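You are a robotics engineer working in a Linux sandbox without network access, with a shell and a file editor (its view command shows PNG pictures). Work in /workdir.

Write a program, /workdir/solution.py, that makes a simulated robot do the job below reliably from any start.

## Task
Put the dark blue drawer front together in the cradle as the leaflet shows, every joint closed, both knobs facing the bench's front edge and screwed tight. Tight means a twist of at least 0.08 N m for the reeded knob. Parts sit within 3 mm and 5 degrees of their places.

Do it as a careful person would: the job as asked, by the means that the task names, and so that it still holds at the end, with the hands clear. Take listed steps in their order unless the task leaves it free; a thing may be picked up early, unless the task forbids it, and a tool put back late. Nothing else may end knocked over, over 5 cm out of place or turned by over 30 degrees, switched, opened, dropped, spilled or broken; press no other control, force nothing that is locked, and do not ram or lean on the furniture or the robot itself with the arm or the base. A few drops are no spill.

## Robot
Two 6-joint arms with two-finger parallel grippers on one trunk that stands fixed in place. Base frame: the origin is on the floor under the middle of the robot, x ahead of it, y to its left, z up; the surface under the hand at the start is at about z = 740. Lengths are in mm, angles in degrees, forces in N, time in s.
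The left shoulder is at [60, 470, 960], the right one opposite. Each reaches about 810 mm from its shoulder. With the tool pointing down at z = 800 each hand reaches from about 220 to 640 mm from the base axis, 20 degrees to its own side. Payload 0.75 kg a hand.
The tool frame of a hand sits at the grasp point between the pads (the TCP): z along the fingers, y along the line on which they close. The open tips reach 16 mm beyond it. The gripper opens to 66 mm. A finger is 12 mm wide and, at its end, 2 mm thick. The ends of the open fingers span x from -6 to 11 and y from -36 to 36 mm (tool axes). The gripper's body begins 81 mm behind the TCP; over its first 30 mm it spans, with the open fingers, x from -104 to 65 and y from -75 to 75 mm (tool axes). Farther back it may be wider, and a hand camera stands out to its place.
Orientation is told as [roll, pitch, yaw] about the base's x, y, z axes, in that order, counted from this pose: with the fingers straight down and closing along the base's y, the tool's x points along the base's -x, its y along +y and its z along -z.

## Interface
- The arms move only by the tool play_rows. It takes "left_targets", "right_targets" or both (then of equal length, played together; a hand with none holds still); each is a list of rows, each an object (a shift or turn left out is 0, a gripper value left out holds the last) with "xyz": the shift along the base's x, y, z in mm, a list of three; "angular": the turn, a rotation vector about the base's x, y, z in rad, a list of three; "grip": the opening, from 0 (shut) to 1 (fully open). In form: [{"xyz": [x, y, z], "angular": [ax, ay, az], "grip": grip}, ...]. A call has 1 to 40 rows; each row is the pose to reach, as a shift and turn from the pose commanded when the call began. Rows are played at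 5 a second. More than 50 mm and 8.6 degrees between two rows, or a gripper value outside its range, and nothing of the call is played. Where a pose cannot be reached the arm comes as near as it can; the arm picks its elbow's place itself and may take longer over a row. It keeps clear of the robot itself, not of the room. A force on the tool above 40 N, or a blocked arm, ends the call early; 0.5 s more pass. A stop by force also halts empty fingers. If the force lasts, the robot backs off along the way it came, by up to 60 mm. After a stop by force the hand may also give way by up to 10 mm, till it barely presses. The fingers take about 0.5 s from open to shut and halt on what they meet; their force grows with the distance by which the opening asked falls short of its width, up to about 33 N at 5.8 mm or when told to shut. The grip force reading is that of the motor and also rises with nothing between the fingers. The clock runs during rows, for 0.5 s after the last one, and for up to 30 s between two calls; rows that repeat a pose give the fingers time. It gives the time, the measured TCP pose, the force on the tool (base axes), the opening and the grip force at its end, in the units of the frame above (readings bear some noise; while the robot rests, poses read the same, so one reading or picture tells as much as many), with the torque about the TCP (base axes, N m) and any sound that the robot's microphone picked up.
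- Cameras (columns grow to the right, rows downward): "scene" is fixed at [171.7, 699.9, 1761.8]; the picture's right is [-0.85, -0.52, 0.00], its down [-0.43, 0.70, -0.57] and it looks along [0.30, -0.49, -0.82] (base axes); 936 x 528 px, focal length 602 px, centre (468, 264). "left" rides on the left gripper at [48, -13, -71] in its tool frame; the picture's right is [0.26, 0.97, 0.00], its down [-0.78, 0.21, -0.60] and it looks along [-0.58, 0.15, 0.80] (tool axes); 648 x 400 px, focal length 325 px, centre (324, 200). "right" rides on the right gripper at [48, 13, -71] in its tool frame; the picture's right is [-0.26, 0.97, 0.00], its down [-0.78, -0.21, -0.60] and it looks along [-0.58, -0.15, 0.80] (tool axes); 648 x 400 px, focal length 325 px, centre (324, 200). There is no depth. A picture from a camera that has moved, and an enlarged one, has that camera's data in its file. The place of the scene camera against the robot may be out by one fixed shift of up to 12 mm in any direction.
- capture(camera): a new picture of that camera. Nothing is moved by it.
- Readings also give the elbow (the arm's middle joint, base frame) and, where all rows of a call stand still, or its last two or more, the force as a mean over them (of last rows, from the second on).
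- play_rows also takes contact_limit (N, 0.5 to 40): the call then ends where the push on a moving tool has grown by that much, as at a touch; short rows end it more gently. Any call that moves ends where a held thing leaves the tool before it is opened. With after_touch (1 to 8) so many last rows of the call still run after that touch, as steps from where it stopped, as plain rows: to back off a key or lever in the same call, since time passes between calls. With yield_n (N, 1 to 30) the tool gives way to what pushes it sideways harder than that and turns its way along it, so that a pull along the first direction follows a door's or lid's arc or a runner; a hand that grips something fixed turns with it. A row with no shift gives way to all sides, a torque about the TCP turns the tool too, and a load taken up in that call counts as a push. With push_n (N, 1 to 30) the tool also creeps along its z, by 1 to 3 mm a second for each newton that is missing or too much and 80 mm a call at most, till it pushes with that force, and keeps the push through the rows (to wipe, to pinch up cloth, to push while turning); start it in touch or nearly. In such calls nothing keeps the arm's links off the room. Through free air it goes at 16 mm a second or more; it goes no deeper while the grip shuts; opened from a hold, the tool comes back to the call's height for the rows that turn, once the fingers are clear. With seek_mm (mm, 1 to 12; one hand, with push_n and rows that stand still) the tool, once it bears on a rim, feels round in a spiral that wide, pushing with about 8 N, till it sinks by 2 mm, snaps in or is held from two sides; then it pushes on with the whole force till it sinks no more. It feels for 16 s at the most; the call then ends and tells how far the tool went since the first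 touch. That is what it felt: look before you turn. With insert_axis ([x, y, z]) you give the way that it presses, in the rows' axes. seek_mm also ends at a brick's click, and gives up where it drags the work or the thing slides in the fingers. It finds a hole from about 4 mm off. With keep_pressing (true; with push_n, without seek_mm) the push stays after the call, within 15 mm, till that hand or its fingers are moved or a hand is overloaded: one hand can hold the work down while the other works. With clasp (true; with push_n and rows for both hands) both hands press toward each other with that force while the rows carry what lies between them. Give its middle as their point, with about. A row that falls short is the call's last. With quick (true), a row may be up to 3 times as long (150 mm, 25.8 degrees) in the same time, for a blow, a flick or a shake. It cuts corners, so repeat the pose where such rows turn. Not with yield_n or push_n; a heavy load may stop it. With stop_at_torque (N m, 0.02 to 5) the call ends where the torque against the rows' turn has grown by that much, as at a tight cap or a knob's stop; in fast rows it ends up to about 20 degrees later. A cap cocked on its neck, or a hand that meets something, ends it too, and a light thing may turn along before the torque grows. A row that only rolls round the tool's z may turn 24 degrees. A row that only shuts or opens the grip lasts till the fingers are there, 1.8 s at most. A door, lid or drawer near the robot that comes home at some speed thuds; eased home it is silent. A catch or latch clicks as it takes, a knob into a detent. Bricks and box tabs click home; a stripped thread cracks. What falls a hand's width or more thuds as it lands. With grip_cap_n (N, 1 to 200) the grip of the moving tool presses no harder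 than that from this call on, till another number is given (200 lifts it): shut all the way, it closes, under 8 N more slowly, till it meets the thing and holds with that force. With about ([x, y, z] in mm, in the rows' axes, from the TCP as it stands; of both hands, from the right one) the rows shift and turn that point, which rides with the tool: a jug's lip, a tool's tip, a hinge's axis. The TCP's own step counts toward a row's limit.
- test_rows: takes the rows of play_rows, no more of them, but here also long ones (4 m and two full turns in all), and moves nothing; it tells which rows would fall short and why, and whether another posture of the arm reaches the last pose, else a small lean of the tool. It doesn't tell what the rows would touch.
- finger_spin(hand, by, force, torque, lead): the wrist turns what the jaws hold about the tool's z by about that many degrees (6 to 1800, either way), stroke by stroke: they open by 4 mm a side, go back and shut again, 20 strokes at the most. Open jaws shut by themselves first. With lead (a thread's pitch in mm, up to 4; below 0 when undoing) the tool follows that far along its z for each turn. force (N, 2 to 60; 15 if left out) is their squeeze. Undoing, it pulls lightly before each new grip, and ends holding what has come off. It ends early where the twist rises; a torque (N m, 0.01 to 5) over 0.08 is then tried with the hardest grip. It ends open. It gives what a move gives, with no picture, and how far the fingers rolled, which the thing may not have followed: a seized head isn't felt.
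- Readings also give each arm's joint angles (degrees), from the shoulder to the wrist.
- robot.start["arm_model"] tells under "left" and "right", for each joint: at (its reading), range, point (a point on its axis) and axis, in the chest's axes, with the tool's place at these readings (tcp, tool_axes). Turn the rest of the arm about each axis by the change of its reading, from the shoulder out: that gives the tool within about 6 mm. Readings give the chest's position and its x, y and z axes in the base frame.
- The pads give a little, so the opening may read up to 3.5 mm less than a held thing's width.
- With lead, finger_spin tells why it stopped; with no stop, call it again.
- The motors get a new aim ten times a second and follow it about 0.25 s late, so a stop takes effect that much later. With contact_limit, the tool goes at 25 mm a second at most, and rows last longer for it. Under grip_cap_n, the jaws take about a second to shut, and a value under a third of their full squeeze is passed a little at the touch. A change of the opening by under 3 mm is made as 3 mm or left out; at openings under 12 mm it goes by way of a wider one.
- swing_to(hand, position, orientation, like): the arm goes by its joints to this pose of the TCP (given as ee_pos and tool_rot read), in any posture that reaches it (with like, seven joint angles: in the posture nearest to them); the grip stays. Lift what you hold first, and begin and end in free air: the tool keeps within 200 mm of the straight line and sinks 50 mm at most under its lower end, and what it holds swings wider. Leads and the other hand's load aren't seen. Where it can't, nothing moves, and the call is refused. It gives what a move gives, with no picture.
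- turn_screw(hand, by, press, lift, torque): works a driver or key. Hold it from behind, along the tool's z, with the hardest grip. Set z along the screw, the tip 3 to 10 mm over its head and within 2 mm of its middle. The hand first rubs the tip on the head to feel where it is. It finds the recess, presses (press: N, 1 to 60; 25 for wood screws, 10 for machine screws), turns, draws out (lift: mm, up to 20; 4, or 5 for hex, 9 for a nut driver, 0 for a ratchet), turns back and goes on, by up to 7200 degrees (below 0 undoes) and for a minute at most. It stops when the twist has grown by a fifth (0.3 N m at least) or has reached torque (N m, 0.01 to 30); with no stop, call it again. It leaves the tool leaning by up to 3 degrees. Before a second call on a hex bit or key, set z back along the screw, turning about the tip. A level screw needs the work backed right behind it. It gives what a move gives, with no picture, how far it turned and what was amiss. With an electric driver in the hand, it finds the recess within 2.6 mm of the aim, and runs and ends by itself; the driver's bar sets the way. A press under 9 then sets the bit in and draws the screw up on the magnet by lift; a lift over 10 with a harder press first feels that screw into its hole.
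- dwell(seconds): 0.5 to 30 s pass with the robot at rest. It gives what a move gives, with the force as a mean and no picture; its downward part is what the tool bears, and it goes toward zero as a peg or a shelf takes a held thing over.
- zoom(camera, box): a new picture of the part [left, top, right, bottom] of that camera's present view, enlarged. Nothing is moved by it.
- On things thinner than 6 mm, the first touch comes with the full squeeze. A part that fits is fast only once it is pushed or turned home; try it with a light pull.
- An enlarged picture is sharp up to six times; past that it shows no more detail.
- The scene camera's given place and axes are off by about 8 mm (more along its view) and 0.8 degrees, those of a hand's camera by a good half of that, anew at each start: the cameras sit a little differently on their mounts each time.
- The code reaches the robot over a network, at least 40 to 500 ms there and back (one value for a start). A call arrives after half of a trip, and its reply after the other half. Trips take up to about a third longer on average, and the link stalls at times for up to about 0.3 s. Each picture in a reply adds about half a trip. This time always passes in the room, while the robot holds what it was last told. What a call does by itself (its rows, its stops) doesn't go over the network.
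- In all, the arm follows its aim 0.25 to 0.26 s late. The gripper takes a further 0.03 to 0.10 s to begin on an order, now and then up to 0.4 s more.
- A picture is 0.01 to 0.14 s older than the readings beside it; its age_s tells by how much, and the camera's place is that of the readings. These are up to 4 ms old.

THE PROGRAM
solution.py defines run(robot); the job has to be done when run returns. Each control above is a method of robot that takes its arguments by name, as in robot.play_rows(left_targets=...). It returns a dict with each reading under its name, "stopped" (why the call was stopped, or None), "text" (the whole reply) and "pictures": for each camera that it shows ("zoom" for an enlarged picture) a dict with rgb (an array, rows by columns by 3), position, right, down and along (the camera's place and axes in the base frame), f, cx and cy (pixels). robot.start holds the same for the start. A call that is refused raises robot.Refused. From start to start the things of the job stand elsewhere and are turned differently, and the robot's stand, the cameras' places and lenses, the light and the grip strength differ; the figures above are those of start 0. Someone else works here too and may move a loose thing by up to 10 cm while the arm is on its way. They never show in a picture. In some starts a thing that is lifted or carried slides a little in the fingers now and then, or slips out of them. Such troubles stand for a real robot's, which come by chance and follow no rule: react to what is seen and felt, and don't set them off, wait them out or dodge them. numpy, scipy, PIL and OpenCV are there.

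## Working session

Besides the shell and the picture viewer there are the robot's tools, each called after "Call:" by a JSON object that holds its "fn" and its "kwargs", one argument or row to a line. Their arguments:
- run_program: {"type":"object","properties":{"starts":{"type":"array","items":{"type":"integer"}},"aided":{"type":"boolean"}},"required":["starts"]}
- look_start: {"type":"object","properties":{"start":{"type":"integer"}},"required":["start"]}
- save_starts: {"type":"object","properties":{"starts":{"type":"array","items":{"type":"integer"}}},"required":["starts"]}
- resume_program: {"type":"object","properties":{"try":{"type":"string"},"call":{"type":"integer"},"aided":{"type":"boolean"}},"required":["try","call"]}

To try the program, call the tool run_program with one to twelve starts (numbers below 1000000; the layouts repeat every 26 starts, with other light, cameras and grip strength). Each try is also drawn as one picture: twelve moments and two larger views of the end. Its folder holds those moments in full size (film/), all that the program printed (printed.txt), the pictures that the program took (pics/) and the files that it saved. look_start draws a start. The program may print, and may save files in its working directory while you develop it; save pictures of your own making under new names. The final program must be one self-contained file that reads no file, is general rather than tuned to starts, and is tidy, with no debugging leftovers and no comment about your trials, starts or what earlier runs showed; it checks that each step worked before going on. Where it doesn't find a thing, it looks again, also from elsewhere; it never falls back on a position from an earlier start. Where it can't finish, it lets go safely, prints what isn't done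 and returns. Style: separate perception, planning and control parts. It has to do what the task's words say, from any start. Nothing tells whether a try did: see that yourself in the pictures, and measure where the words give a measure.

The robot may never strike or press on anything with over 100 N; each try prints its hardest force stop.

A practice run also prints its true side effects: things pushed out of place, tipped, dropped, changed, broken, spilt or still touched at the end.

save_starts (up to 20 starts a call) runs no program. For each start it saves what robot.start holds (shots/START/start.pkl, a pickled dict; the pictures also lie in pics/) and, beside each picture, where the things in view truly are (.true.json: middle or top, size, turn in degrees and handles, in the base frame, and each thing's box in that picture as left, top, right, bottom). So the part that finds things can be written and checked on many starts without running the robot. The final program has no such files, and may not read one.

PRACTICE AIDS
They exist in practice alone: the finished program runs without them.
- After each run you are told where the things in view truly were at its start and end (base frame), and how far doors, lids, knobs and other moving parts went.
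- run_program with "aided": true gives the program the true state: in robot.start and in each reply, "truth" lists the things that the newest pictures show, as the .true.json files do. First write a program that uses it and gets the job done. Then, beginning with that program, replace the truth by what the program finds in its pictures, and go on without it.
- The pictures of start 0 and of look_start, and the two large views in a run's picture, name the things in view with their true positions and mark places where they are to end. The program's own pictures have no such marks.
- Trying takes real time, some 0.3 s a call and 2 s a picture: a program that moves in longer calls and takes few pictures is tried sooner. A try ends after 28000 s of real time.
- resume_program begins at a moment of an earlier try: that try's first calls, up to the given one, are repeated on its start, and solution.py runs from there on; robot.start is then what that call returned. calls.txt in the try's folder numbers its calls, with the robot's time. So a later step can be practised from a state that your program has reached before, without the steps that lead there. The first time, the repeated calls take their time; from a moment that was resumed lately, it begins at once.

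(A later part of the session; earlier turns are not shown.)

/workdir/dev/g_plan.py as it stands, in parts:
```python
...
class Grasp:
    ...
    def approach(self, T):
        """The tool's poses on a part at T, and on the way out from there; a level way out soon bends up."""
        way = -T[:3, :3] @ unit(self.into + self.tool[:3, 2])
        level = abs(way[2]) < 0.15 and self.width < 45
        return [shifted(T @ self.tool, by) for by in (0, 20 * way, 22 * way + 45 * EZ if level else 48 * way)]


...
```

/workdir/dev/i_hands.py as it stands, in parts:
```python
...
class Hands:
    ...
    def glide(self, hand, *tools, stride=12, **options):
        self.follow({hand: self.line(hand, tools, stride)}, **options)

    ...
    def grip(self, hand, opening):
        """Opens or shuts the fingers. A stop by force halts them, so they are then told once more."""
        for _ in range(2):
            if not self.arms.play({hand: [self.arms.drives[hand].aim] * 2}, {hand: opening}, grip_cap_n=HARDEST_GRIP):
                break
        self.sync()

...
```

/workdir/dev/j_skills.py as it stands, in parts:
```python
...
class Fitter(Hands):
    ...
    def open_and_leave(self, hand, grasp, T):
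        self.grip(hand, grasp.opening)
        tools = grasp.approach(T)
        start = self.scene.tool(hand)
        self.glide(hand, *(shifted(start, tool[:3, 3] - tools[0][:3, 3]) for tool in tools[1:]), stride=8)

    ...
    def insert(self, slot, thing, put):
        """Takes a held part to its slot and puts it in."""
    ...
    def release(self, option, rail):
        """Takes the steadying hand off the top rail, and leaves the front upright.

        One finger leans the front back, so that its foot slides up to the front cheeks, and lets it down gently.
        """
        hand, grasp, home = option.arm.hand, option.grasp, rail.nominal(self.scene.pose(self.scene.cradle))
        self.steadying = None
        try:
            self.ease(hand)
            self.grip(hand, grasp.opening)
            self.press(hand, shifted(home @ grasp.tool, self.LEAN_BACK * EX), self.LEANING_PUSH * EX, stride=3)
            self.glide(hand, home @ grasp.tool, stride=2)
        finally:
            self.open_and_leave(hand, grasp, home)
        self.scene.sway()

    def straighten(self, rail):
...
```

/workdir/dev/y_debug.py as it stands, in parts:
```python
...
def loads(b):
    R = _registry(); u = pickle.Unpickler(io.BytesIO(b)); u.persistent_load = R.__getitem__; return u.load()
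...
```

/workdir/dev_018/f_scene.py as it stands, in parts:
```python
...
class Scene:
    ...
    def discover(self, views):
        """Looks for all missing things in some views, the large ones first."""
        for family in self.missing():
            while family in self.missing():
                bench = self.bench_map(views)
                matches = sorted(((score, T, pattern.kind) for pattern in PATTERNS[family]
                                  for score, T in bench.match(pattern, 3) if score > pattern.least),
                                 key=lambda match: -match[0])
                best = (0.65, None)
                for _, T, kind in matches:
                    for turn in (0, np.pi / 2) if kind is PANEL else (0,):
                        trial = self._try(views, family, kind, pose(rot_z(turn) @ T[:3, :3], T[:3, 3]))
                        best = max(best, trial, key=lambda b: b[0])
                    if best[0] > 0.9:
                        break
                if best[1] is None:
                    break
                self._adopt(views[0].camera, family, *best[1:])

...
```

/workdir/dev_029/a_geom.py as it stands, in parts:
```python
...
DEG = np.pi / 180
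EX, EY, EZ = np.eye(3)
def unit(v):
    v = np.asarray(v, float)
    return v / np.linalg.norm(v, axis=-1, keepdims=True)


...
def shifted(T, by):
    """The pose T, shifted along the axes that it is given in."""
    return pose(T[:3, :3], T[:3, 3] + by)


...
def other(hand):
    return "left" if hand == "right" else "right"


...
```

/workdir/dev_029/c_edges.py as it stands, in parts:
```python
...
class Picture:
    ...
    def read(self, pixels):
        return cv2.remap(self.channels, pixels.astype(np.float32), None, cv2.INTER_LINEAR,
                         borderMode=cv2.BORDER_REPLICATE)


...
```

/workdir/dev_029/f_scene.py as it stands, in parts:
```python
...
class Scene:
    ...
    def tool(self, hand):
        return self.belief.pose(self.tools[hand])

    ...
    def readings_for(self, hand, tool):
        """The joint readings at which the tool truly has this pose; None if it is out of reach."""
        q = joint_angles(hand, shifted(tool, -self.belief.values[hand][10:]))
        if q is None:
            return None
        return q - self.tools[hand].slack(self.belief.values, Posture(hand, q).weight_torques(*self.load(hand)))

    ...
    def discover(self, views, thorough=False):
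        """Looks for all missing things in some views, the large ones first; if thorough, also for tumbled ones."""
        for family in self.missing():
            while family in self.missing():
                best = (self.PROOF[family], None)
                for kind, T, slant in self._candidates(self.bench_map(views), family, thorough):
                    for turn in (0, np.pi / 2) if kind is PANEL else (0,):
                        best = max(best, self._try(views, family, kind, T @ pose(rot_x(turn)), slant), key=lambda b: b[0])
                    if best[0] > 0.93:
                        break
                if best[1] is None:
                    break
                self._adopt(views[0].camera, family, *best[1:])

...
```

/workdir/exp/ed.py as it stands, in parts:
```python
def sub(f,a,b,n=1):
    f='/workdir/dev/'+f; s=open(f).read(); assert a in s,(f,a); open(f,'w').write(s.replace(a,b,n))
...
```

View /tmp/a.png

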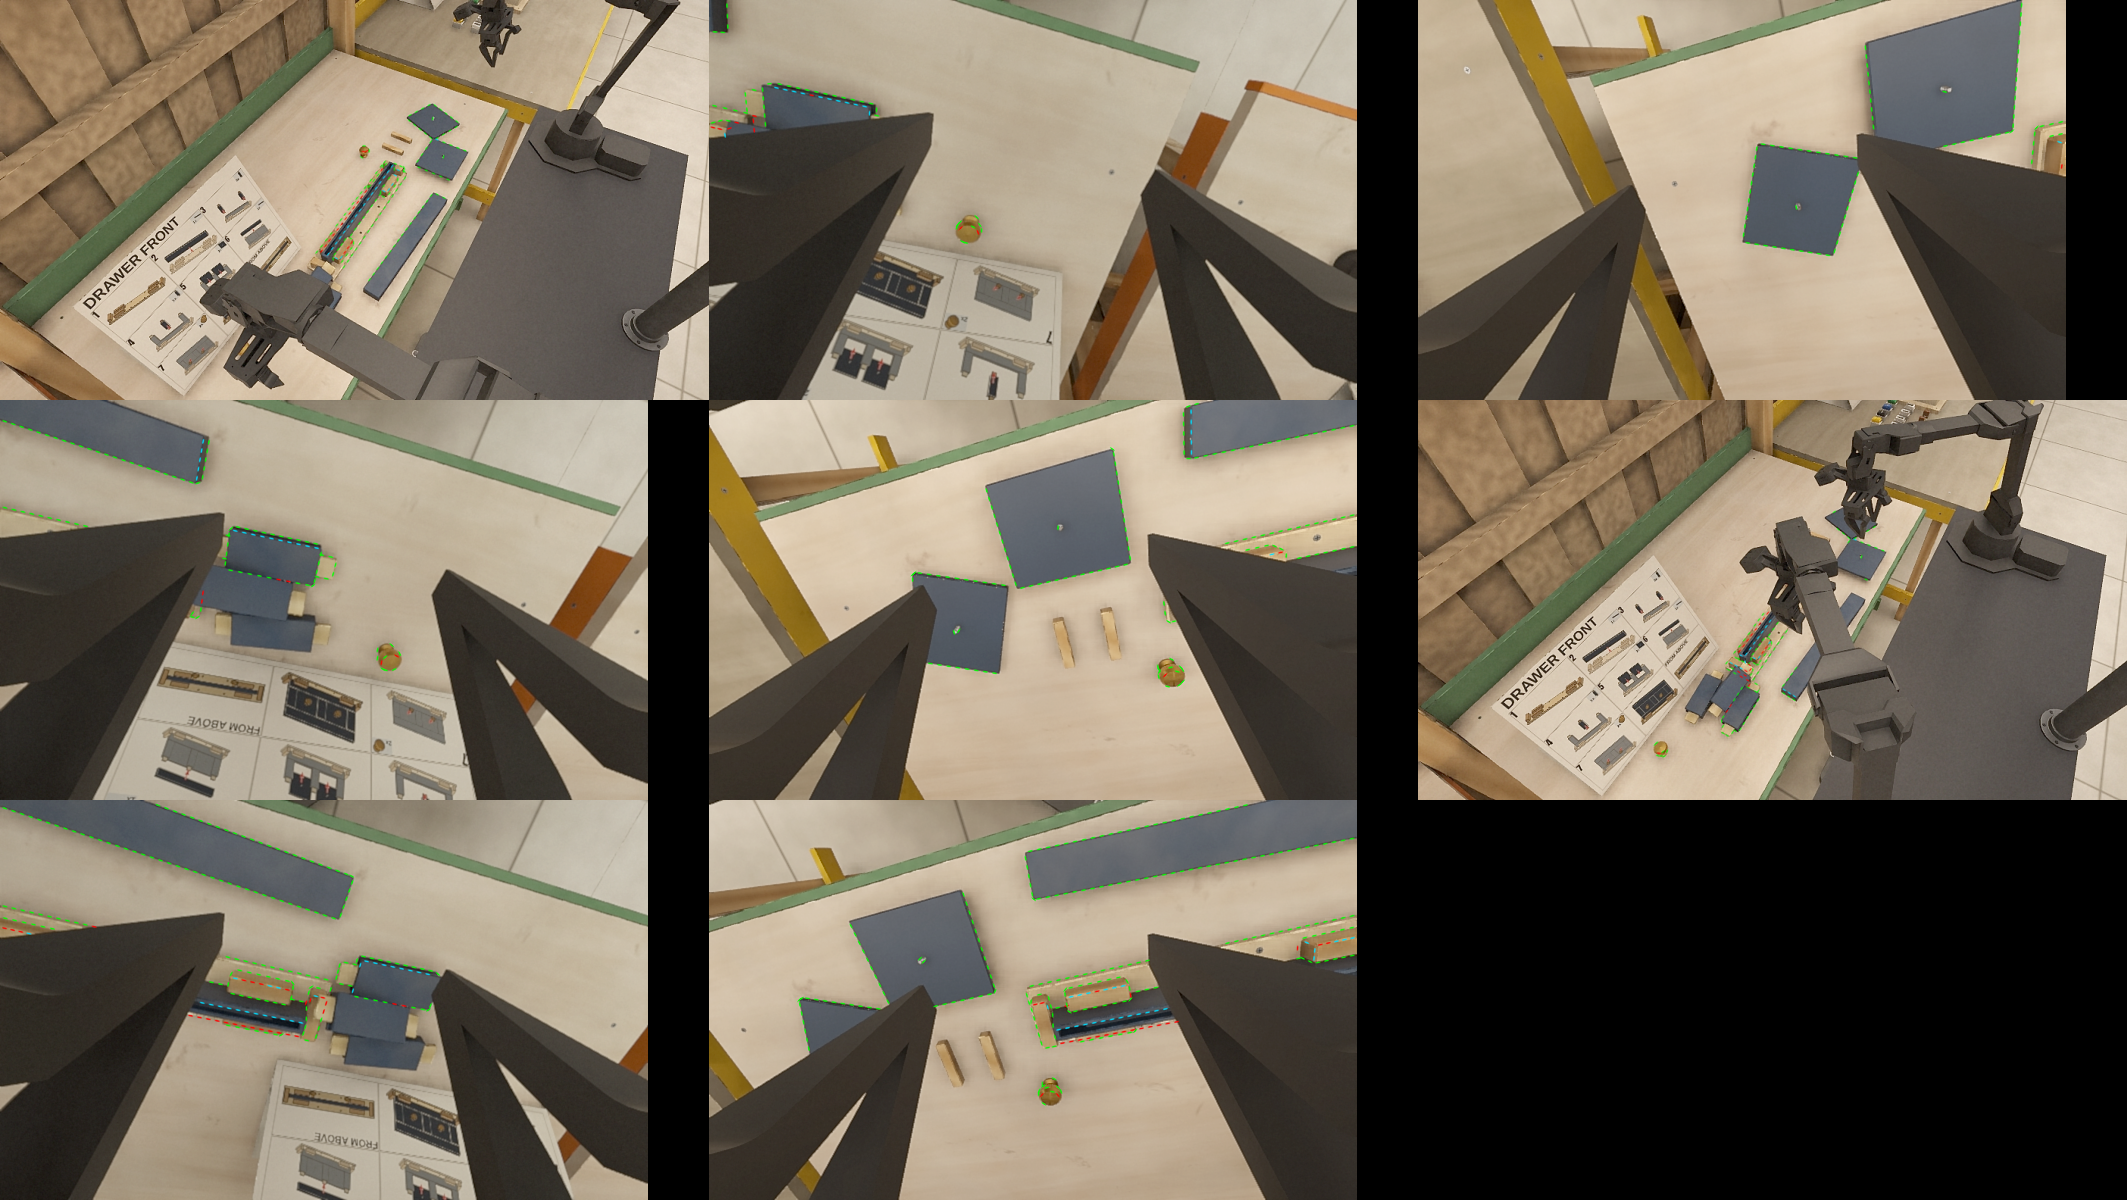

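```bash
cd /workdir && cat dev/d_belief.py | sed -n 150,303p; grep -E "\[45[0-9]\. 2[45]|\[46[0-9]\. 2[45]" /tmp/s1.txt | sort -u | awk '{print $(NF-1), $0}' | sort -r | head -20
```

```text
        self.hand, self.play, self.q, self.torques = hand, play, q, torques

    def slack(self, values, torques):
        """How far the joints truly are from their readings."""
        errors = values[self.hand]
        return errors[:6] + np.r_[0, errors[6:10], 0] * torques + values[self.play]

    def place(self, values, slots, T, J):
        posture = Posture(self.hand, self.q + self.slack(values, self.torques))
        rates, J = posture.twists(), J.copy()
        J[:, slots[self.hand]] = np.c_[rates, (rates * self.torques)[:, 1:5], np.eye(6)[:, 3:]]
        J[:, slots[self.play]] = rates
        return shifted(posture.tool, values[self.hand][10:]), J


class View:
    """A picture with its camera's frame and the (frame, shape) pairs of all that may show in it."""

    def __init__(self, picture, camera, bodies):
        self.picture, self.camera, self.bodies = picture, camera, bodies

    def with_bodies(self, bodies):
        return View(self.picture, self.camera, self.bodies + bodies)


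class Fit:
    """Moves the belief till the edges of the wanted frames lie on the edges in the views."""

    INDEPENDENT_POINTS = 30

    def __init__(self, belief, views, wanted, spacing=9):
        self.belief, self.views, self.wanted, self.spacing = belief, views, wanted, spacing
        self.prior = np.linalg.inv(belief.cov)
        self.root = np.linalg.cholesky(belief.cov)
        self.step = np.zeros(len(belief.cov))
        self.information = self.prior
        self.counts = {frame: np.zeros(2) for frame in wanted}

    def run(self, sweep=True):
        self._sample()
        if sweep and self._sweep([[0, 1, 2]], 50):
            self._sample()
            self._sweep([[k] for k in range(6)], 97)
            self._sample()
        for reach, tolerances in ((8, (4.0, 2.5, 1.5)), (4, (1.2, 0.8, 0.7))):
            if reach == 4:
                self._sample()
            for edges in self.edges:
                edges.search(reach, self.spacing)
            for tolerance in tolerances:
                self._descend(tolerance)
        return self

    def reach_out(self):
        """Draws the belief toward edges that lie far off, as the ends of long things may."""
        for tolerances in ((16, 12), (8, 6)):
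            self._sample()
            for edges in self.edges:
                edges.search(tolerances[0] + 6, self.spacing)
            for tolerance in tolerances:
                self._descend(tolerance)
        return self

    def total(self):
        """The numbers of all strong edge points that were found and that were expected."""
        return sum(self.counts.values(), np.zeros(2))

    def support(self, frame):
        """The share of a frame's expected strong edge points that were found in place, and their number."""
        found, expected = self.counts[frame]
        return found / max(expected, 1), expected

    def surprise(self):
        """The square of how far the fit has moved the belief, in standard deviations."""
        return self.step @ self.prior @ self.step

    def accept(self):
        self.belief.values = self.belief.varied(self.step)
        cov = np.linalg.inv(self.information)
        self.belief.cov = (cov + cov.T) / 2

    def _placed(self):
        values, known = self.belief.varied(self.step), {}
        return lambda frame: self.belief.locate(frame, values, known)

    def _sample(self):
        locate = self._placed()
        self.seen, self.edges = [], []
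        for view in self.views:
            wanted = [b for b, (frame, _) in enumerate(view.bodies) if frame in self.wanted]
            placed = [(locate(frame)[0], shape) for frame, shape in view.bodies]
            edges = Edges(view.picture, locate(view.camera)[0], placed, wanted, self.spacing)
            if len(edges.body):
                self.seen.append(view)
                self.edges.append(edges)

    def _linearise(self, view, edges, locate):
        numbers = np.unique(edges.body)
        camera, camera_rate = locate(view.camera)
        shift, rates = edges.linearise(camera, {b: locate(view.bodies[b][0])[0] for b in numbers})
        return shift, rates, {b: locate(view.bodies[b][0])[1] - camera_rate for b in numbers}

    def _sweep(self, groups, percentile):
        """Tries a grid along each group of the belief's most telling doubts; False if they are too small for that.

        A grid is fine enough for the given percentile of the points.
        """
        locate, movers = self._placed(), []
        for view, edges in zip(self.seen, self.edges):
            _, rates, relative = self._linearise(view, edges, locate)
            mover = np.zeros((len(rates), 2, len(self.step)))
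            for b, J in relative.items():
                mover[edges.body == b] = rates[edges.body == b] @ (J @ self.root)
            movers.append(mover)
        if sum(map(len, movers)) < 6:
            return False
        across = np.vstack([np.einsum("nc,nck->nk", e.normal, m) for e, m in zip(self.edges, movers)])
        modes = np.linalg.svd(across, full_matrices=False)[2][:6]
        moves = np.abs(across @ modes.T)
        sizes = np.maximum(np.percentile(moves, percentile, axis=0), np.sqrt((moves ** 2).mean(0))) + 1e-6
        if sizes.max() < 2:
            return False
        start, best = modes @ np.linalg.solve(self.root, self.step), np.zeros(6)
        for group in groups:
            pitch = max(1.5, (np.prod(np.maximum(6 * sizes[group], 2)) / 2500) ** (1 / len(group)))
            ticks = [np.arange(-int(3 * s / pitch), int(3 * s / pitch) + 1) * pitch / s if k in group else [best[k]]
                     for k, s in enumerate(sizes)]
            grid = np.array(list(itertools.product(*ticks)))
            grid = grid[(grid[:, group] ** 2).sum(1) < 10]
            score = sum(edges.agreement(np.einsum("nck,gk->ngc", mover @ modes.T, grid), 0.8 + pitch * 0.8)
                        for edges, mover in zip(self.edges, movers))
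            best = grid[np.argmax(score / len(across) - 0.002 * ((grid + start) ** 2).sum(1))]
        self.step = self.step + self.root @ (best @ modes)
        return True

    def _descend(self, tolerance):
        locate = self._placed()
        information, pull = self.prior.copy(), -self.prior @ self.step
        self.counts = {frame: np.zeros(2) for frame in self.wanted}
        for view, edges in zip(self.seen, self.edges):
            shift, rates, relative = self._linearise(view, edges, locate)
            rows = np.einsum("nc,nck->nk", edges.normal, rates)
            noise = np.hypot(0.4, edges.blur * edges.picture.f / edges.depth)
            ways, trust = edges.misfit(shift, np.hypot(tolerance, 2 * noise))
            weight = trust / noise ** 2
            for b, J in relative.items():
                own = edges.body == b
                weighted = rows[own].T * weight[own] * min(1, self.INDEPENDENT_POINTS / own.sum())
                information += J.T @ (weighted @ rows[own]) @ J
                pull += J.T @ (weighted @ ways[own])
                self.counts[view.bodies[b][0]] += (trust[own & edges.sure] > 0.2).sum(), (own & edges.sure).sum()
        self.information = information
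        self.step = self.step + np.linalg.solve(information, pull)

0.61   try 8 upright 5 [459. 255. 775.] [ 0.8 -0.2 -0.6] -> [455. 254. 771.] [ 0.55 -0.23 -0.8 ] [-0.8   0.56  0.22] 0.61 0.1s
0.61   try 8 upright 5 [459. 255. 763.] [ 0.8  0.1 -0.6] -> [455. 254. 770.] [ 0.5  -0.24 -0.83] [-0.83  0.51  0.22] 0.61 0.1s
0.58   try 8 upright 5 [459. 255. 767.] [ 0.6  0.1 -0.8] -> [455. 254. 770.] [ 0.49 -0.24 -0.84] [-0.84  0.5   0.22] 0.58 0.1s
0.58   try 8 upright 5 [459. 255. 761.] [ 0.6  0.1 -0.8] -> [455. 254. 770.] [ 0.48 -0.24 -0.84] [-0.84  0.49  0.22] 0.58 0.1s
0.58   try 8 upright 5 [459. 255. 757.] [-0.   0.1 -1. ] -> [455. 254. 769.] [ 0.35 -0.2  -0.91] [-0.91  0.36  0.19] 0.58 0.1s
0.57   try 8 upright 5 [459. 255. 758.] [ 0.4  0.  -0.9] -> [455. 254. 770.] [ 0.44 -0.24 -0.86] [-0.86  0.45  0.23] 0.57 0.1s
0.56   try 8 upright 5 [459. 255. 790.] [ 0. -0. -1.] -> [454. 254. 768.] [ 0.34 -0.23 -0.91] [-0.91  0.34  0.22] 0.56 0.1s
0.56   try 8 upright 5 [459. 255. 770.] [ 0. -0. -1.] -> [454. 255. 768.] [ 0.31 -0.24 -0.92] [-0.92  0.32  0.24] 0.56 0.1s
0.56   try 8 upright 5 [459. 255. 769.] [ 0.8  0.2 -0.6] -> [455. 254. 768.] [ 0.49 -0.2  -0.85] [-0.85  0.49  0.2 ] 0.56 0.1s
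0.55   try 8 upright 5 [459. 255. 775.] [ 0.8  0.3 -0.6] -> [457. 255. 768.] [ 0.56 -0.18 -0.81] [-0.81  0.57  0.16] 0.55 0.1s
0.55   try 8 upright 5 [459. 255. 772.] [ 0.6  0.2 -0.8] -> [457. 254. 768.] [ 0.54 -0.2  -0.82] [-0.82  0.55  0.18] 0.55 0.1s
0.55   try 8 upright 5 [459. 255. 767.] [0.6 0.1 0.8] -> [455. 254. 767.] [-0.17  0.16  0.97] [ 0.97 -0.17  0.16] 0.55 0.1s
0.54   try 8 upright 5 [462. 255. 775.] [ 0.8  0.3 -0.6] -> [457. 255. 768.] [ 0.65 -0.18 -0.74] [-0.74  0.66  0.15] 0.54 0.1s
0.54   try 8 upright 5 [462. 255. 769.] [ 0.8 -0.1 -0.6] -> [456. 254. 772.] [ 0.51 -0.24 -0.82] [-0.82  0.53  0.21] 0.54 0.1s
0.54   try 8 upright 5 [459. 255. 769.] [ 0.8  0.2 -0.6] -> [454. 254. 769.] [ 0.48 -0.21 -0.85] [-0.85  0.48  0.22] 0.54 0.1s
0.53   try 8 upright 5 [459. 255. 764.] [-0.   0.3 -1. ] -> [455. 253. 769.] [ 0.34 -0.18 -0.92] [-0.92  0.35  0.17] 0.53 0.1s
0.53   try 8 upright 5 [459. 255. 758.] [-0.4 -0.  -0.9] -> [455. 253. 765.] [ 0.14 -0.19 -0.97] [-0.97  0.14  0.19] 0.53 0.1s
0.52   try 8 upright 5 [459. 255. 771.] [-0.4 -0.3 -0.9] -> [452. 254. 767.] [-0.03 -0.26 -0.97] [-0.97 -0.04  0.26] 0.52 0.1s
0.52   try 8 upright 5 [459. 255. 765.] [-0.4 -0.2 -0.9] -> [455. 254. 765.] [ 0.09 -0.21 -0.97] [-0.97  0.09  0.21] 0.52 0.1s
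0.52   try 8 upright 5 [459. 255. 757.] [ 0.  -0.1 -1. ] -> [454. 254. 769.] [ 0.37 -0.25 -0.9 ] [-0.9   0.38  0.23] 0.52 0.1s
```

```bash
cd /workdir && cat dev/c_edges.py; for d in runs/029_*; do echo "== $d"; grep -E "SETBACK|  !" $d/log.txt | cut -c1-210 | head -8; done
```

```text
# ======================================================================================
# Perception: pictures, and the edges that a model should show in them
# ======================================================================================


class Picture:
    """A picture as brightness, warmth (red less blue) and green, in units of the bench's brightness."""

    def __init__(self, raw, balance=None):
        rgb = raw["rgb"].astype(np.float32)
        sparse = rgb[::4, ::4].reshape(-1, 3)
        level = sparse.mean(1)
        if balance is None:
            light = sparse[(level >= np.percentile(level, 75)) & (sparse.max(1) < 252)]
            balance = np.median(light / light.mean(1, keepdims=True), axis=0) if len(light) else np.ones(3)
        self.balance = balance
        mix = np.array([[1 / 3, 1 / 3, 1 / 3], [1, 0, -1], [-0.5, 1, -0.5]]) / balance
        mix /= max(np.percentile(level, 90), 110)
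        self.channels = cv2.GaussianBlur(cv2.transform(rgb, mix.astype(np.float32)), (0, 0), 0.7)
        self.f, self.centre = raw["f"], np.array([raw["cx"], raw["cy"]]) - 0.5
        self.size = np.array(rgb.shape[1::-1])

    def pixels(self, camera, points):
        """Where points appear for a camera pose, and their depths."""
        local = (np.asarray(points) - camera[:3, 3]) @ camera[:3, :3]
        return self.f * local[..., :2] / np.maximum(local[..., 2:], 1e-3) + self.centre, local[..., 2]

    def rays(self, camera, pixels):
        """The lines of sight through pixels, scaled to a depth of 1."""
        flat = (pixels - self.centre) / self.f
        return np.concatenate([flat, np.ones_like(flat[..., :1])], axis=-1) @ camera[:3, :3].T

    def shows(self, pixels, margin=0):
        return np.all((pixels >= margin) & (pixels <= self.size - 1 - margin), axis=-1)

    def read(self, pixels):
        return cv2.remap(self.channels, pixels.astype(np.float32), None, cv2.INTER_LINEAR,
                         borderMode=cv2.BORDER_REPLICATE)


def first_hits(eye, rays, placed):
    """For rays from the eye: the depth, body number, solid number and material of what each meets first."""
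    depth = np.full(len(rays), np.inf)
    body, part, material = np.full((3, len(rays)), -1)
    directions = unit(rays)
    for b, (T, shape) in enumerate(placed):
        origin = (eye - T[:3, 3]) @ T[:3, :3]
        local = None
        for k, solid in enumerate(shape.solids):
            to_centre = T[:3, :3] @ (solid.centre - origin)
            beyond = to_centre @ to_centre - solid.radius ** 2
            near = np.flatnonzero(directions @ to_centre > (np.sqrt(beyond) if beyond > 0 else -np.inf))
            if not len(near):
                continue
            if local is None:
                local = rays @ T[:3, :3]
            slope = solid.planes[:, :3] @ local[near].T
            slope[slope == 0] = 1e-12
            t = -(solid.planes[:, :3] @ origin + solid.planes[:, 3])[:, None] / slope
            enter = np.where(slope < 0, t, -np.inf).max(0)
            hit = (enter < np.where(slope > 0, t, np.inf).min(0)) & (enter > 0) & (enter < depth[near])
            near = near[hit]
            depth[near], body[near], part[near], material[near] = enter[hit], b, k, solid.material
    return depth, body, part, material


class Edges:
    """Points on the visible edges of some bodies in one picture, and what the picture shows across them."""

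    CANDIDATES = 3

    def __init__(self, picture, camera, placed, wanted, spacing):
        self.picture = picture
        rows = np.vstack([np.zeros((0, 12))] + [self._sample(camera, *placed[b], b, spacing) for b in wanted])
        self.local, points, tangents = rows[:, 0:3], rows[:, 3:6], rows[:, 6:9]
        self.body, solid, crease = rows[:, 9].astype(int), rows[:, 10].astype(int), rows[:, 11] > 0
        self.pixels, self.depth = picture.pixels(camera, points)
        along = unit(picture.pixels(camera, points + 0.1 * tangents)[0] - self.pixels)
        self.normal = np.c_[along[:, 1], -along[:, 0]]
        keep = self._classify(camera, placed, points, solid, crease)
        for name in ("local", "body", "pixels", "depth", "normal", "weights", "blur", "firm", "sure"):
            setattr(self, name, getattr(self, name)[keep])

    def _sample(self, camera, T, shape, number, spacing):
        """Rows of local point, point, tangent, body, solid and crease flag, evenly spaced in the picture."""
        picture = self.picture
        relative = inverse(camera) @ T
        sight = unit(inverse(relative)[:3, 3] - (shape.starts + shape.ends) / 2)
        a, b = (sight * shape.normal_a).sum(1), (sight * shape.normal_b).sum(1)
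        shown = np.where((a > b)[:, None], shape.normal_a, shape.normal_b)
        mirroring = (np.abs(shown).max(1) > 0.999) & (np.maximum(a, b) < 0.17) & (np.maximum(a, b) > 0.03) & shape.glossy
        chosen = np.flatnonzero(np.where(shape.is_crease, np.minimum(a, b) > 0.08, (a * b < 0) & ~mirroring))
        flip = np.sign((cross(shape.normal_a + shape.normal_b, shape.ends - shape.starts) * -sight).sum(1))[chosen]
        start, end = shape.starts[chosen], shape.ends[chosen]
        p, q = apply(relative, start), apply(relative, end)
        low, high = -picture.centre / picture.f, (picture.size - 1 - picture.centre) / picture.f
        walls = np.array([[1, 0, -low[0]], [0, 1, -low[1]], [-1, 0, high[0]], [0, -1, high[1]]])
        dp, dq = p @ walls.T, q @ walls.T
        crossing = dp / np.where(dp == dq, 1e-12, dp - dq)
        t0, t1 = np.where(dp < 0, crossing, 0).max(1), np.where(dq < 0, crossing, 1).min(1)
        inside = (t0 < t1) & ~((dp < 0) & (dq < 0)).any(1)
        p, q = p + t0[:, None] * (q - p), p + t1[:, None] * (q - p)
        zp, zq = np.maximum(p[:, 2], 1e-3), np.maximum(q[:, 2], 1e-3)
        length = picture.f * np.linalg.norm(p[:, :2] / zp[:, None] - q[:, :2] / zq[:, None], axis=1)
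        count = np.where(inside, length / spacing + (chosen * 0.618) % 1, 0).astype(int)
        edge = np.repeat(np.arange(len(count)), count)
        s = (np.arange(len(edge)) - np.repeat(np.cumsum(count) - count, count) + 0.5) / count[edge]
        s = s * zp[edge] / (s * zp[edge] + (1 - s) * zq[edge])
        span = (end - start)[edge]
        local = start[edge] + (t0[edge] + s * (t1 - t0)[edge])[:, None] * span
        tangents = unit(span) @ T[:3, :3].T * np.where(flip[edge] < 0, -1, 1)[:, None]
        return np.c_[local, apply(T, local), tangents, np.full(len(edge), number),
                     shape.owner[chosen][edge], shape.is_crease[chosen][edge]]

    def _classify(self, camera, placed, points, solid, crease):
        """Finds what lies on both sides of each point, and from that the change of colour to expect."""
        n = len(points)
        side = np.vstack([self.pixels - 1.5 * self.normal, self.pixels + 3.0 * self.normal])
        depth, body, part, material = first_hits(camera[:3, 3], self.picture.rays(camera, side), placed)
        own = (body == np.tile(self.body, 2)) & (part == np.tile(solid, 2))
        inner, outer, behind = material[:n], material[n:], depth[n:] - self.depth
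        slack = 2 + 8 * self.depth / self.picture.f
        keep = own[:n] & self.picture.shows(self.pixels, 3) & np.where(crease, own[n:], behind > -slack)
        keep &= crease | (inner != outer) | (behind > 5)
        self.weights = CONTRAST[inner, outer]
        self.firm = self.weights.any(1) | (crease & (inner == BRASS))
        keep &= self.firm | np.isin(inner, (PAINT, WOOD))
        self.blur = np.where(self.firm, np.where(inner == BRASS, 0.15, 0.08), np.where(crease, 0.5, 0.3))
        self.blur[(behind < slack) & ~crease] = 0.4
        self.sure = self.firm & (outer != ROBOT) & ~((outer == WOOD) & (behind < 45)) & ((inner != ROBOT) | (outer != PAINT))
        return keep

    def strength(self, change, level):
        """How well changes of colour about some levels (one row of each for each point) agree with the expected ones."""
        light = level[..., :1] + 0.08
        change = change / light
        change[..., 1:] -= change[..., :1] * level[..., 1:] / light
        expected = np.einsum("nkc,nc->nk", change, self.weights)
        return np.where(self.weights.any(1)[:, None], expected, np.hypot(0.6 * change[..., 0], change[..., 1]))

    def agreement(self, shifts, width):
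        """How well all points together lie on edges of some width, for each column of their shifts."""
        places, half = self.pixels[:, None] + shifts, self.normal[:, None] * width
        outer, inner = self.picture.read(places + half), self.picture.read(places - half)
        return np.clip(self.strength(outer - inner, (outer + inner) / 2), 0, np.where(self.firm, 0.3, 0.1)[:, None]).sum(0)

    def search(self, reach, spacing):
        """Finds the clearest few edges within reach (pixels) along each point's normal."""
        steps = np.arange(-reach - 4, reach + 5)
        line = self.pixels[:, None] + steps[:, None] * self.normal[:, None]
        along = (self.normal[:, ::-1] * (1, -1))[:, None] * min(spacing / 4, 2.0)
        profile = sum(self.picture.read(line + k * along) for k in (-1, 0, 1)) / 3
        response = self.strength(profile[:, 4:-2] - profile[:, 2:-4], (profile[:, 6:] + profile[:, :-6]) / 2)
        before, here, after = response[:, :-2], response[:, 1:-1], response[:, 2:]
        peak = (here >= before) & (here > after) & (here > 0.04) & self.picture.shows(line[:, 4:-4], 1)
        score = np.where(peak, here, 0)
        best = np.argsort(-score, axis=1)[:, :self.CANDIDATES]
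        fraction = 0.5 * (after - before) / np.maximum(2 * here - before - after, 1e-6)
        self.offsets = np.take_along_axis(steps[4:-4] + np.clip(fraction, -0.5, 0.5), best, 1)
        score = np.take_along_axis(score, best, 1)
        self.scores = np.minimum(score / 0.14, 1) * score / np.maximum(score[:, :1], 1e-6)

    def linearise(self, camera, poses):
        """Each point's shift in the picture since it was sampled, and the twist rates of both its coordinates."""
        points = np.zeros_like(self.local)
        for b in np.unique(self.body):
            points[self.body == b] = apply(poses[b], self.local[self.body == b])
        pixels, depth = self.picture.pixels(camera, points)
        flat = (pixels - self.picture.centre) / self.picture.f
        rate = (camera[:3, :2].T - flat[:, :, None] * camera[:3, 2]) * (self.picture.f / depth)[:, None, None]
        return pixels - self.pixels, np.concatenate([cross(points[:, None], rate), rate], axis=-1)

    def misfit(self, shift, tolerance):
        """The way from each point to its likeliest edge, in pixels, and how far that edge is trusted."""
        ways = self.offsets - (shift * self.normal).sum(1)[:, None]
        trust = self.scores / (1 + (ways / tolerance[:, None]) ** 2) ** 2
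        best = trust.argmax(1)[:, None]
        return np.take_along_axis(ways, best, 1)[:, 0], np.take_along_axis(trust, best, 1)[:, 0]

== runs/029_start100
== runs/029_start79
[99 125] SETBACK Lost("the upright isn't where it should be") ['fill', 'pick', 'close_on', 'find', 'expect']
[354 473] SETBACK Setback('there is no way for the left arm') ['fill', 'deliver', 'pass_on', 'travel']
== runs/029_start81
[268 423] SETBACK Lost("the panel isn't where it should be") ['fill', 'pick', 'find', 'expect']
[269 425]   ! play_rows stopped in row 1 (right hand): the held thing left the tool; the commanded pose is now the measured one | stopped in row 1 (right hand): the held thing left the tool; the commanded pose 
== runs/029_start82
[132 163] SETBACK Lost("the upright isn't where it should be") ['fill', 'pick', 'close_on', 'find', 'expect']
[316 411]   ! play_rows stopped in row 6 (right hand): the held thing left the tool; the commanded pose is now the measured one | stopped in row 6 (right hand): the held thing left the tool; the commanded pose 
[316 411] SETBACK Lost("the panel isn't where it should be") ['fill', 'pick', 'glide', 'follow']
[394 531]   ! play_rows stopped in row 6 (left hand): the held thing left the tool; the commanded pose is now the measured one | stopped in row 6 (left hand): the held thing left the tool; the commanded pose is
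[394 531] SETBACK Lost("the rail isn't where it should be") ['fill', 'pick', 'glide', 'follow']
[423 583]   ! play_rows stopped in row 6 (left hand): the held thing left the tool; the commanded pose is now the measured one | stopped in row 6 (left hand): the held thing left the tool; the commanded pose is
[423 583] SETBACK Lost("the rail isn't where it should be") ['fill', 'pick', 'glide', 'follow']
== runs/029_start85
== runs/029_start87
== runs/029_start89
[116 176]   ! play_rows stopped in row 6 (left hand): the held thing left the tool; the commanded pose is now the measured one | stopped in row 6 (left hand): the held thing left the tool; the commanded pose is
[116 176] SETBACK Lost("the upright isn't where it should be") ['fill', 'pick', 'glide', 'follow']
== runs/029_start90
[791 1066] SETBACK Setback("the right arm can't reach") ['tighten', 'release', 'open_and_leave', 'glide', 'line']
== runs/029_start92
[61 85] SETBACK Lost("the upright isn't where it should be") ['fill', 'pick', 'close_on', 'find', 'expect']
== runs/029_start94
== runs/029_start96
== runs/029_start98
[58 86] SETBACK Lost("the knob isn't where it should be") ['fill', 'clear_away', 'pick', 'close_on', 'find', 'expect']
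[420 347]   ! play_rows stopped in row 3 (left hand): the held thing left the tool; the commanded pose is now the measured one | stopped in row 3 (left hand): the held thing left the tool; the commanded pose is
[420 347] SETBACK Lost("the upright isn't where it should be") ['fill', 'deliver', 'insert', 'fit', 'draw_back', 'glide', 'follow']
[455 457] SETBACK Setback('not found: upright') ['take_stock', 'survey']
[490 589] SETBACK Setback('not found: upright') ['take_stock', 'survey']
[525 720] SETBACK Setback('not found: upright') ['take_stock', 'survey']
[560 848] SETBACK Setback('not found: upright') ['take_stock', 'survey']
[583 940] SETBACK Lost("the upright isn't where it should be") ['fill', 'clear_away', 'pick', 'close_on', 'find', 'expect']
```

```bash
cd /workdir && awk -F'[][ ]' '$2>=640 && $2<=830' runs/029_start90/log.txt | grep -v twist | cut -c1-260 | tail -32; grep -n "def joint_angles" -A32 dev/a_geom.py
```

```text
[745 1012]     look knob 49 d0.8/0.4 27/28 69/72   ERR [-12.2   0.9  -0.3]
[749 1016]     settle [-0.3 -1.   3.1] [-1.1  0.1 -1.1] [ 0.4 -0.3 -1.8] [ 0.3 -1.3 -0.4] [ 0.2 -0.1 -0.1] F [ 1. -1. -5.]
[749 1016]     lift 0.4..0.9 aside 1.0 [-0.6 -0.3 -0.9] rot [-0.2 -1.2  0.3] lean 1.0 F 
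[749 1016]   knob lift 0.6 at [ 0.5  1.4 -1.2] true [('kn', 454, 69, 846), ('kn', 455, -89, 846), ('pa', 467, -89, 846), ('pa', 467, 69, 846), ('ra', 473, -10, 775), ('ra', 474, -11, 920)] F other [-3.0, 2.3, 15.9]
[754 1023] TIGHT False
[764 1034]     look knob 49 d0.3/0.2 36/37 63/67   ERR [-13.2   1.   -0.4]
[768 1037]     settle [-0.9 -1.7  5.1] [ 0.8 -0.4  4.4] [-0.1  0.8 -1.4] [-0.2 -0.4 -1.4] [-0.5  0.1 -0.3] F [  5. -11.  -9.]
[768 1037]     lift 0.5..1.1 aside 1.2 [-0.8 -0.3 -1.1] rot [-0.2 -1.1  0.5] lean 1.2 F 
[768 1037]   knob lift 0.8 at [ 0.6  1.5 -1.4] true [('kn', 454, -89, 846), ('kn', 454, 69, 846), ('pa', 467, -89, 846), ('pa', 467, 69, 846), ('ra', 472, -10, 775), ('ra', 474, -11, 920)] F other [-2.7, 2.9, 15.1]
[774 1045]     look knob 49 d0.3/0.3 16/16 61/72 61/73   ERR [-13.3   0.8  -0.6]
[776 1047]     lift 0.3..0.8 aside 1.4 [-0.6 -0.4 -1.3] rot [-0.2 -0.9  0.5] lean 0.9 F 
[776 1047]   knob lift 0.6 at [ 0.3  1.4 -1.6] true [('kn', 454, 69, 846), ('kn', 455, -89, 846), ('pa', 467, -89, 846), ('pa', 467, 69, 846), ('ra', 472, -10, 775), ('ra', 474, -11, 920)] F other [-3.4, 2.6, 15.9]
[786 1058] TIGHT True
[791 1066] SETBACK Setback("the right arm can't reach") ['tighten', 'release', 'open_and_leave', 'glide', 'line']
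[791 1066] checkpoint
[795 1078]     look rail 15 d0.7/0.7 268/290 35/35   ERR [ 0.2  0.3 -1.4]
[795 1078]     lift -0.5..1.1 aside 1.3 [ 0.1 -0.6  0.3] rot [-0.2 -1.4  0.2] lean 0.0 F 
[795 1078]     lift -1.0..-0.3 aside 0.9 [ 0.  -0.8 -0.6] rot [ 0.1 -0.2 -0.1] lean -1.7 F 
[795 1078] INSPECT [] ['top rail'] 3.8 [ 0.1 -0.6  0.3] [-1.8 -0.7  0.4] [-1.6 -0.1  0.6] [-1.8 -0.6  0.6] [-1.8  0.4 -0.3] [-1.6 -1.5 -0.8] [-3.8 -1.3 -0.1] [-2.1 -0.3 -1.9] [-2.1 -0.5 -1.7]
[795 1078]   TRUE [('kn', 451, 69, 845), ('kn', 452, -89, 845), ('mu', 470, -11, 847), ('pa', 464, -89, 846), ('pa', 464, 69, 846), ('ra', 468, -11, 920), ('ra', 472, -10, 774), ('st', 470, -168, 847), ('st', 470, 147, 847)]
[795 1078] STEADY right w20 at[  0.  45. -12.] z[ 0.  -0.3  0.9] x[ 0.  -0.9 -0.3] cost 0.6
[798 1084]     look rail 15 d1.1/0.2 184/213 52/52   ERR [-0.   0.3 -1.3]
[801 1086]     look rail 15 d0.3/0.1 186/208 52/52   ERR [-0.   0.3 -1.2]
[807 1094]   steady miss [ 0.6 -0.2 -0.9] F [-7.1, -1.0, 18.2]
[813 1105] checkpoint
[817 1111]     look rail 15 d0.7/0.6 222/231 43/48 42/48   ERR [ 0.3  0.9 -1. ]
[817 1111]     lift -0.3..0.5 aside 0.8 [ 0.1 -0.7  0.1] rot [-0.1  0.2 -0. ] lean 0.0 F 
[817 1111]     lift -0.6..-0.0 aside 0.5 [-0.4  0.4 -0.3] rot [ 0.1 -0.5 -0. ] lean 0.2 F 
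[817 1111] INSPECT [] [] 0.4 [ 0.1 -0.7  0.1] [ 0.9 -0.9  0.5] [ 0.1 -1.   0.3] [ 0.5 -2.   0.5] [ 0.7 -0.8 -0.4] [ 0.6 -2.  -1.2] [ 0.4 -1.   0.1] [ 1.  -2.3 -1.9] [ 0.6 -1.  -2.1]
[817 1111]   TRUE [('kn', 453, -89, 846), ('kn', 453, 67, 846), ('mu', 472, -11, 847), ('pa', 466, -89, 846), ('pa', 466, 67, 846), ('ra', 472, -11, 920), ('ra', 472, -10, 774), ('st', 472, -168, 847), ('st', 472, 147, 847)]
[818 1112] checkpoint
[820 1122] END The drawer front is done.
236:def joint_angles(hand, tool):
237-    """The joint angles for a tool pose, elbow up and wrist unflipped; None if it is too far."""
238-    s = SIDE[hand]
239-    w = tool[:3, 3] - HAND_LENGTH * tool[:3, 2] - shoulder(hand)
240-    d = np.sqrt(w @ w)
241-    if not 60 < d < UPPER_ARM + FOREARM - 0.01:
242-        return None
243-    heading = np.arctan2(w[1], w[0])
244-    lift = (np.arctan2(np.hypot(w[0], w[1]), w[2]) - ELBOW_OFFSET
245-            - np.arccos((UPPER_ARM ** 2 + d * d - FOREARM ** 2) / (2 * UPPER_ARM * d)))
246-    bend = np.arccos((d * d - UPPER_ARM ** 2 - FOREARM ** 2) / (2 * UPPER_ARM * FOREARM)) + ELBOW_OFFSET
247-    M = (rot_z(heading) @ rot_y(lift + bend)).T @ tool[:3, :3]
248-    return np.array([s * heading, lift, bend, s * np.arctan2(M[1, 2], M[0, 2]),
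249-                     np.arccos(min(1.0, max(-1.0, M[2, 2]))), s * np.arctan2(M[2, 1], -M[2, 0])])
250-
251-
252-def tool_reading(reply, hand):
253-    roll, pitch, yaw = np.array(reply[hand + "_tool_rot"]) * DEG
254-    return pose(rot_z(yaw) @ rot_y(pitch) @ rot_x(roll) @ TOOL_DOWN, reply[hand + "_ee_pos"])
255-
256-
257-def camera_reading(picture):
258-    return pose(axes_from(picture["along"], picture["down"]), picture["position"])
259-
260-
261-def nominal_mount(hand):
262-    """Where the hand's camera should sit in tool axes."""
263-    s = SIDE[hand]
264-    return pose(axes_from((-0.5761, -0.1529 * s, 0.803), (-0.7761, -0.206 * s, -0.596)), (47.8, 13.0 * s, -71.0))
265-
```

```bash
cd /workdir && grep STEADY runs/029_start90/log.txt; cat > /tmp/t.py <<'EOF'
import sys; sys.path.insert(0,'/workdir/exp')
from off import *
job=loads(open(glob.glob('/workdir/runs/029_start90/state0791*')[0],'rb').read()); S=job.scene
print(job.arms.q['right']/DEG, S.tool('right'))
T=S.tool('right')
for d in (0,10,20,30,40,48):
    q=S.readings_for('right',shifted(T,-d*unit(T[:3,2]-EZ))); print(d,None if q is None else q/DEG)
EOF
python3 /tmp/t.py
```

```text
[484 628] STEADY left w20 at[  0. -85. -12.] z[0.  0.3 0.9] x[ 0.   0.9 -0.3] cost 1.1
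[682 910] STEADY right w20 at[  0.   5. -12.] z[ 0.  -0.3  0.9] x[ 0.  -0.9 -0.3] cost 1.1
[795 1078] STEADY right w20 at[  0.  45. -12.] z[ 0.  -0.3  0.9] x[ 0.  -0.9 -0.3] cost 0.6
[ 42.62  54.21  29.04  13.71  86.31 133.79] [[ -0.01   1.     0.01 481.02]
 [  0.95   0.01   0.3  -14.65]
 [  0.3    0.01  -0.95 929.65]
 [  0.     0.     0.     1.  ]]
0 [ 42.62  54.21  29.04  13.71  86.3  133.79]
10 [ 42.51  54.42  26.73  13.7   88.38 134.14]
20 [ 42.4   55.01  23.66  13.7   90.83 134.56]
30 [ 42.3   56.45  18.87  13.73  94.11 135.18]
40 None
48 None
```

```bash
cd /workdir && cat > /tmp/e1.py <<'EOF'
import sys; sys.path.insert(0,'/workdir/exp')
from ed import *
sub('j_skills.py','''        finally:
            self.open_and_leave(hand, grasp, home)
''','''        finally:
            self.grip(hand, grasp.opening)
            self.glide(hand, *grasp.approach(home)[1:], stride=8)
''')
sub('f_scene.py','''        """Looks for all missing things in some views, the large ones first; if thorough, also for tumbled ones."""
''','''        """Looks for all missing things in some views, the large ones first.

        If thorough, it also looks for tumbled ones, and takes doubtful ones on trial: they may hide each other.
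        """
''')
sub('f_scene.py','best = (self.PROOF[family], None)','best = (self.PROOF[family] - 0.15 * thorough, None)')
EOF
python3 /tmp/e1.py; timeout 500 python3 exp/s1.py runs/029_start98/survey0435.pkl | cut -c1-400
```

```text
8 8 37.1s ra/ra[-2  9  0] ra/ra[78  3 12] pa/pa[ 1  8 -1] pa/pa[-1  8  0] cradle [470.6  -0.8] 0.1 up/mu[-3 10  0] kn/kn[ -5 -89   0] kn/kn[-2 12  0] up/st[-2 10  6] ['upright']
[('rail 8', '1.00/219'), ('rail 11', '0.41/68'), ('panel 16', '1.00/110'), ('panel 19', '1.00/126'), ('cradle 22', '0.93/304'), ('upright 36', '0.88/103'), ('knob 79', '0.88/26'), ('knob 83', '0.80/30'), ('upright 357', '0.72/86')]
```

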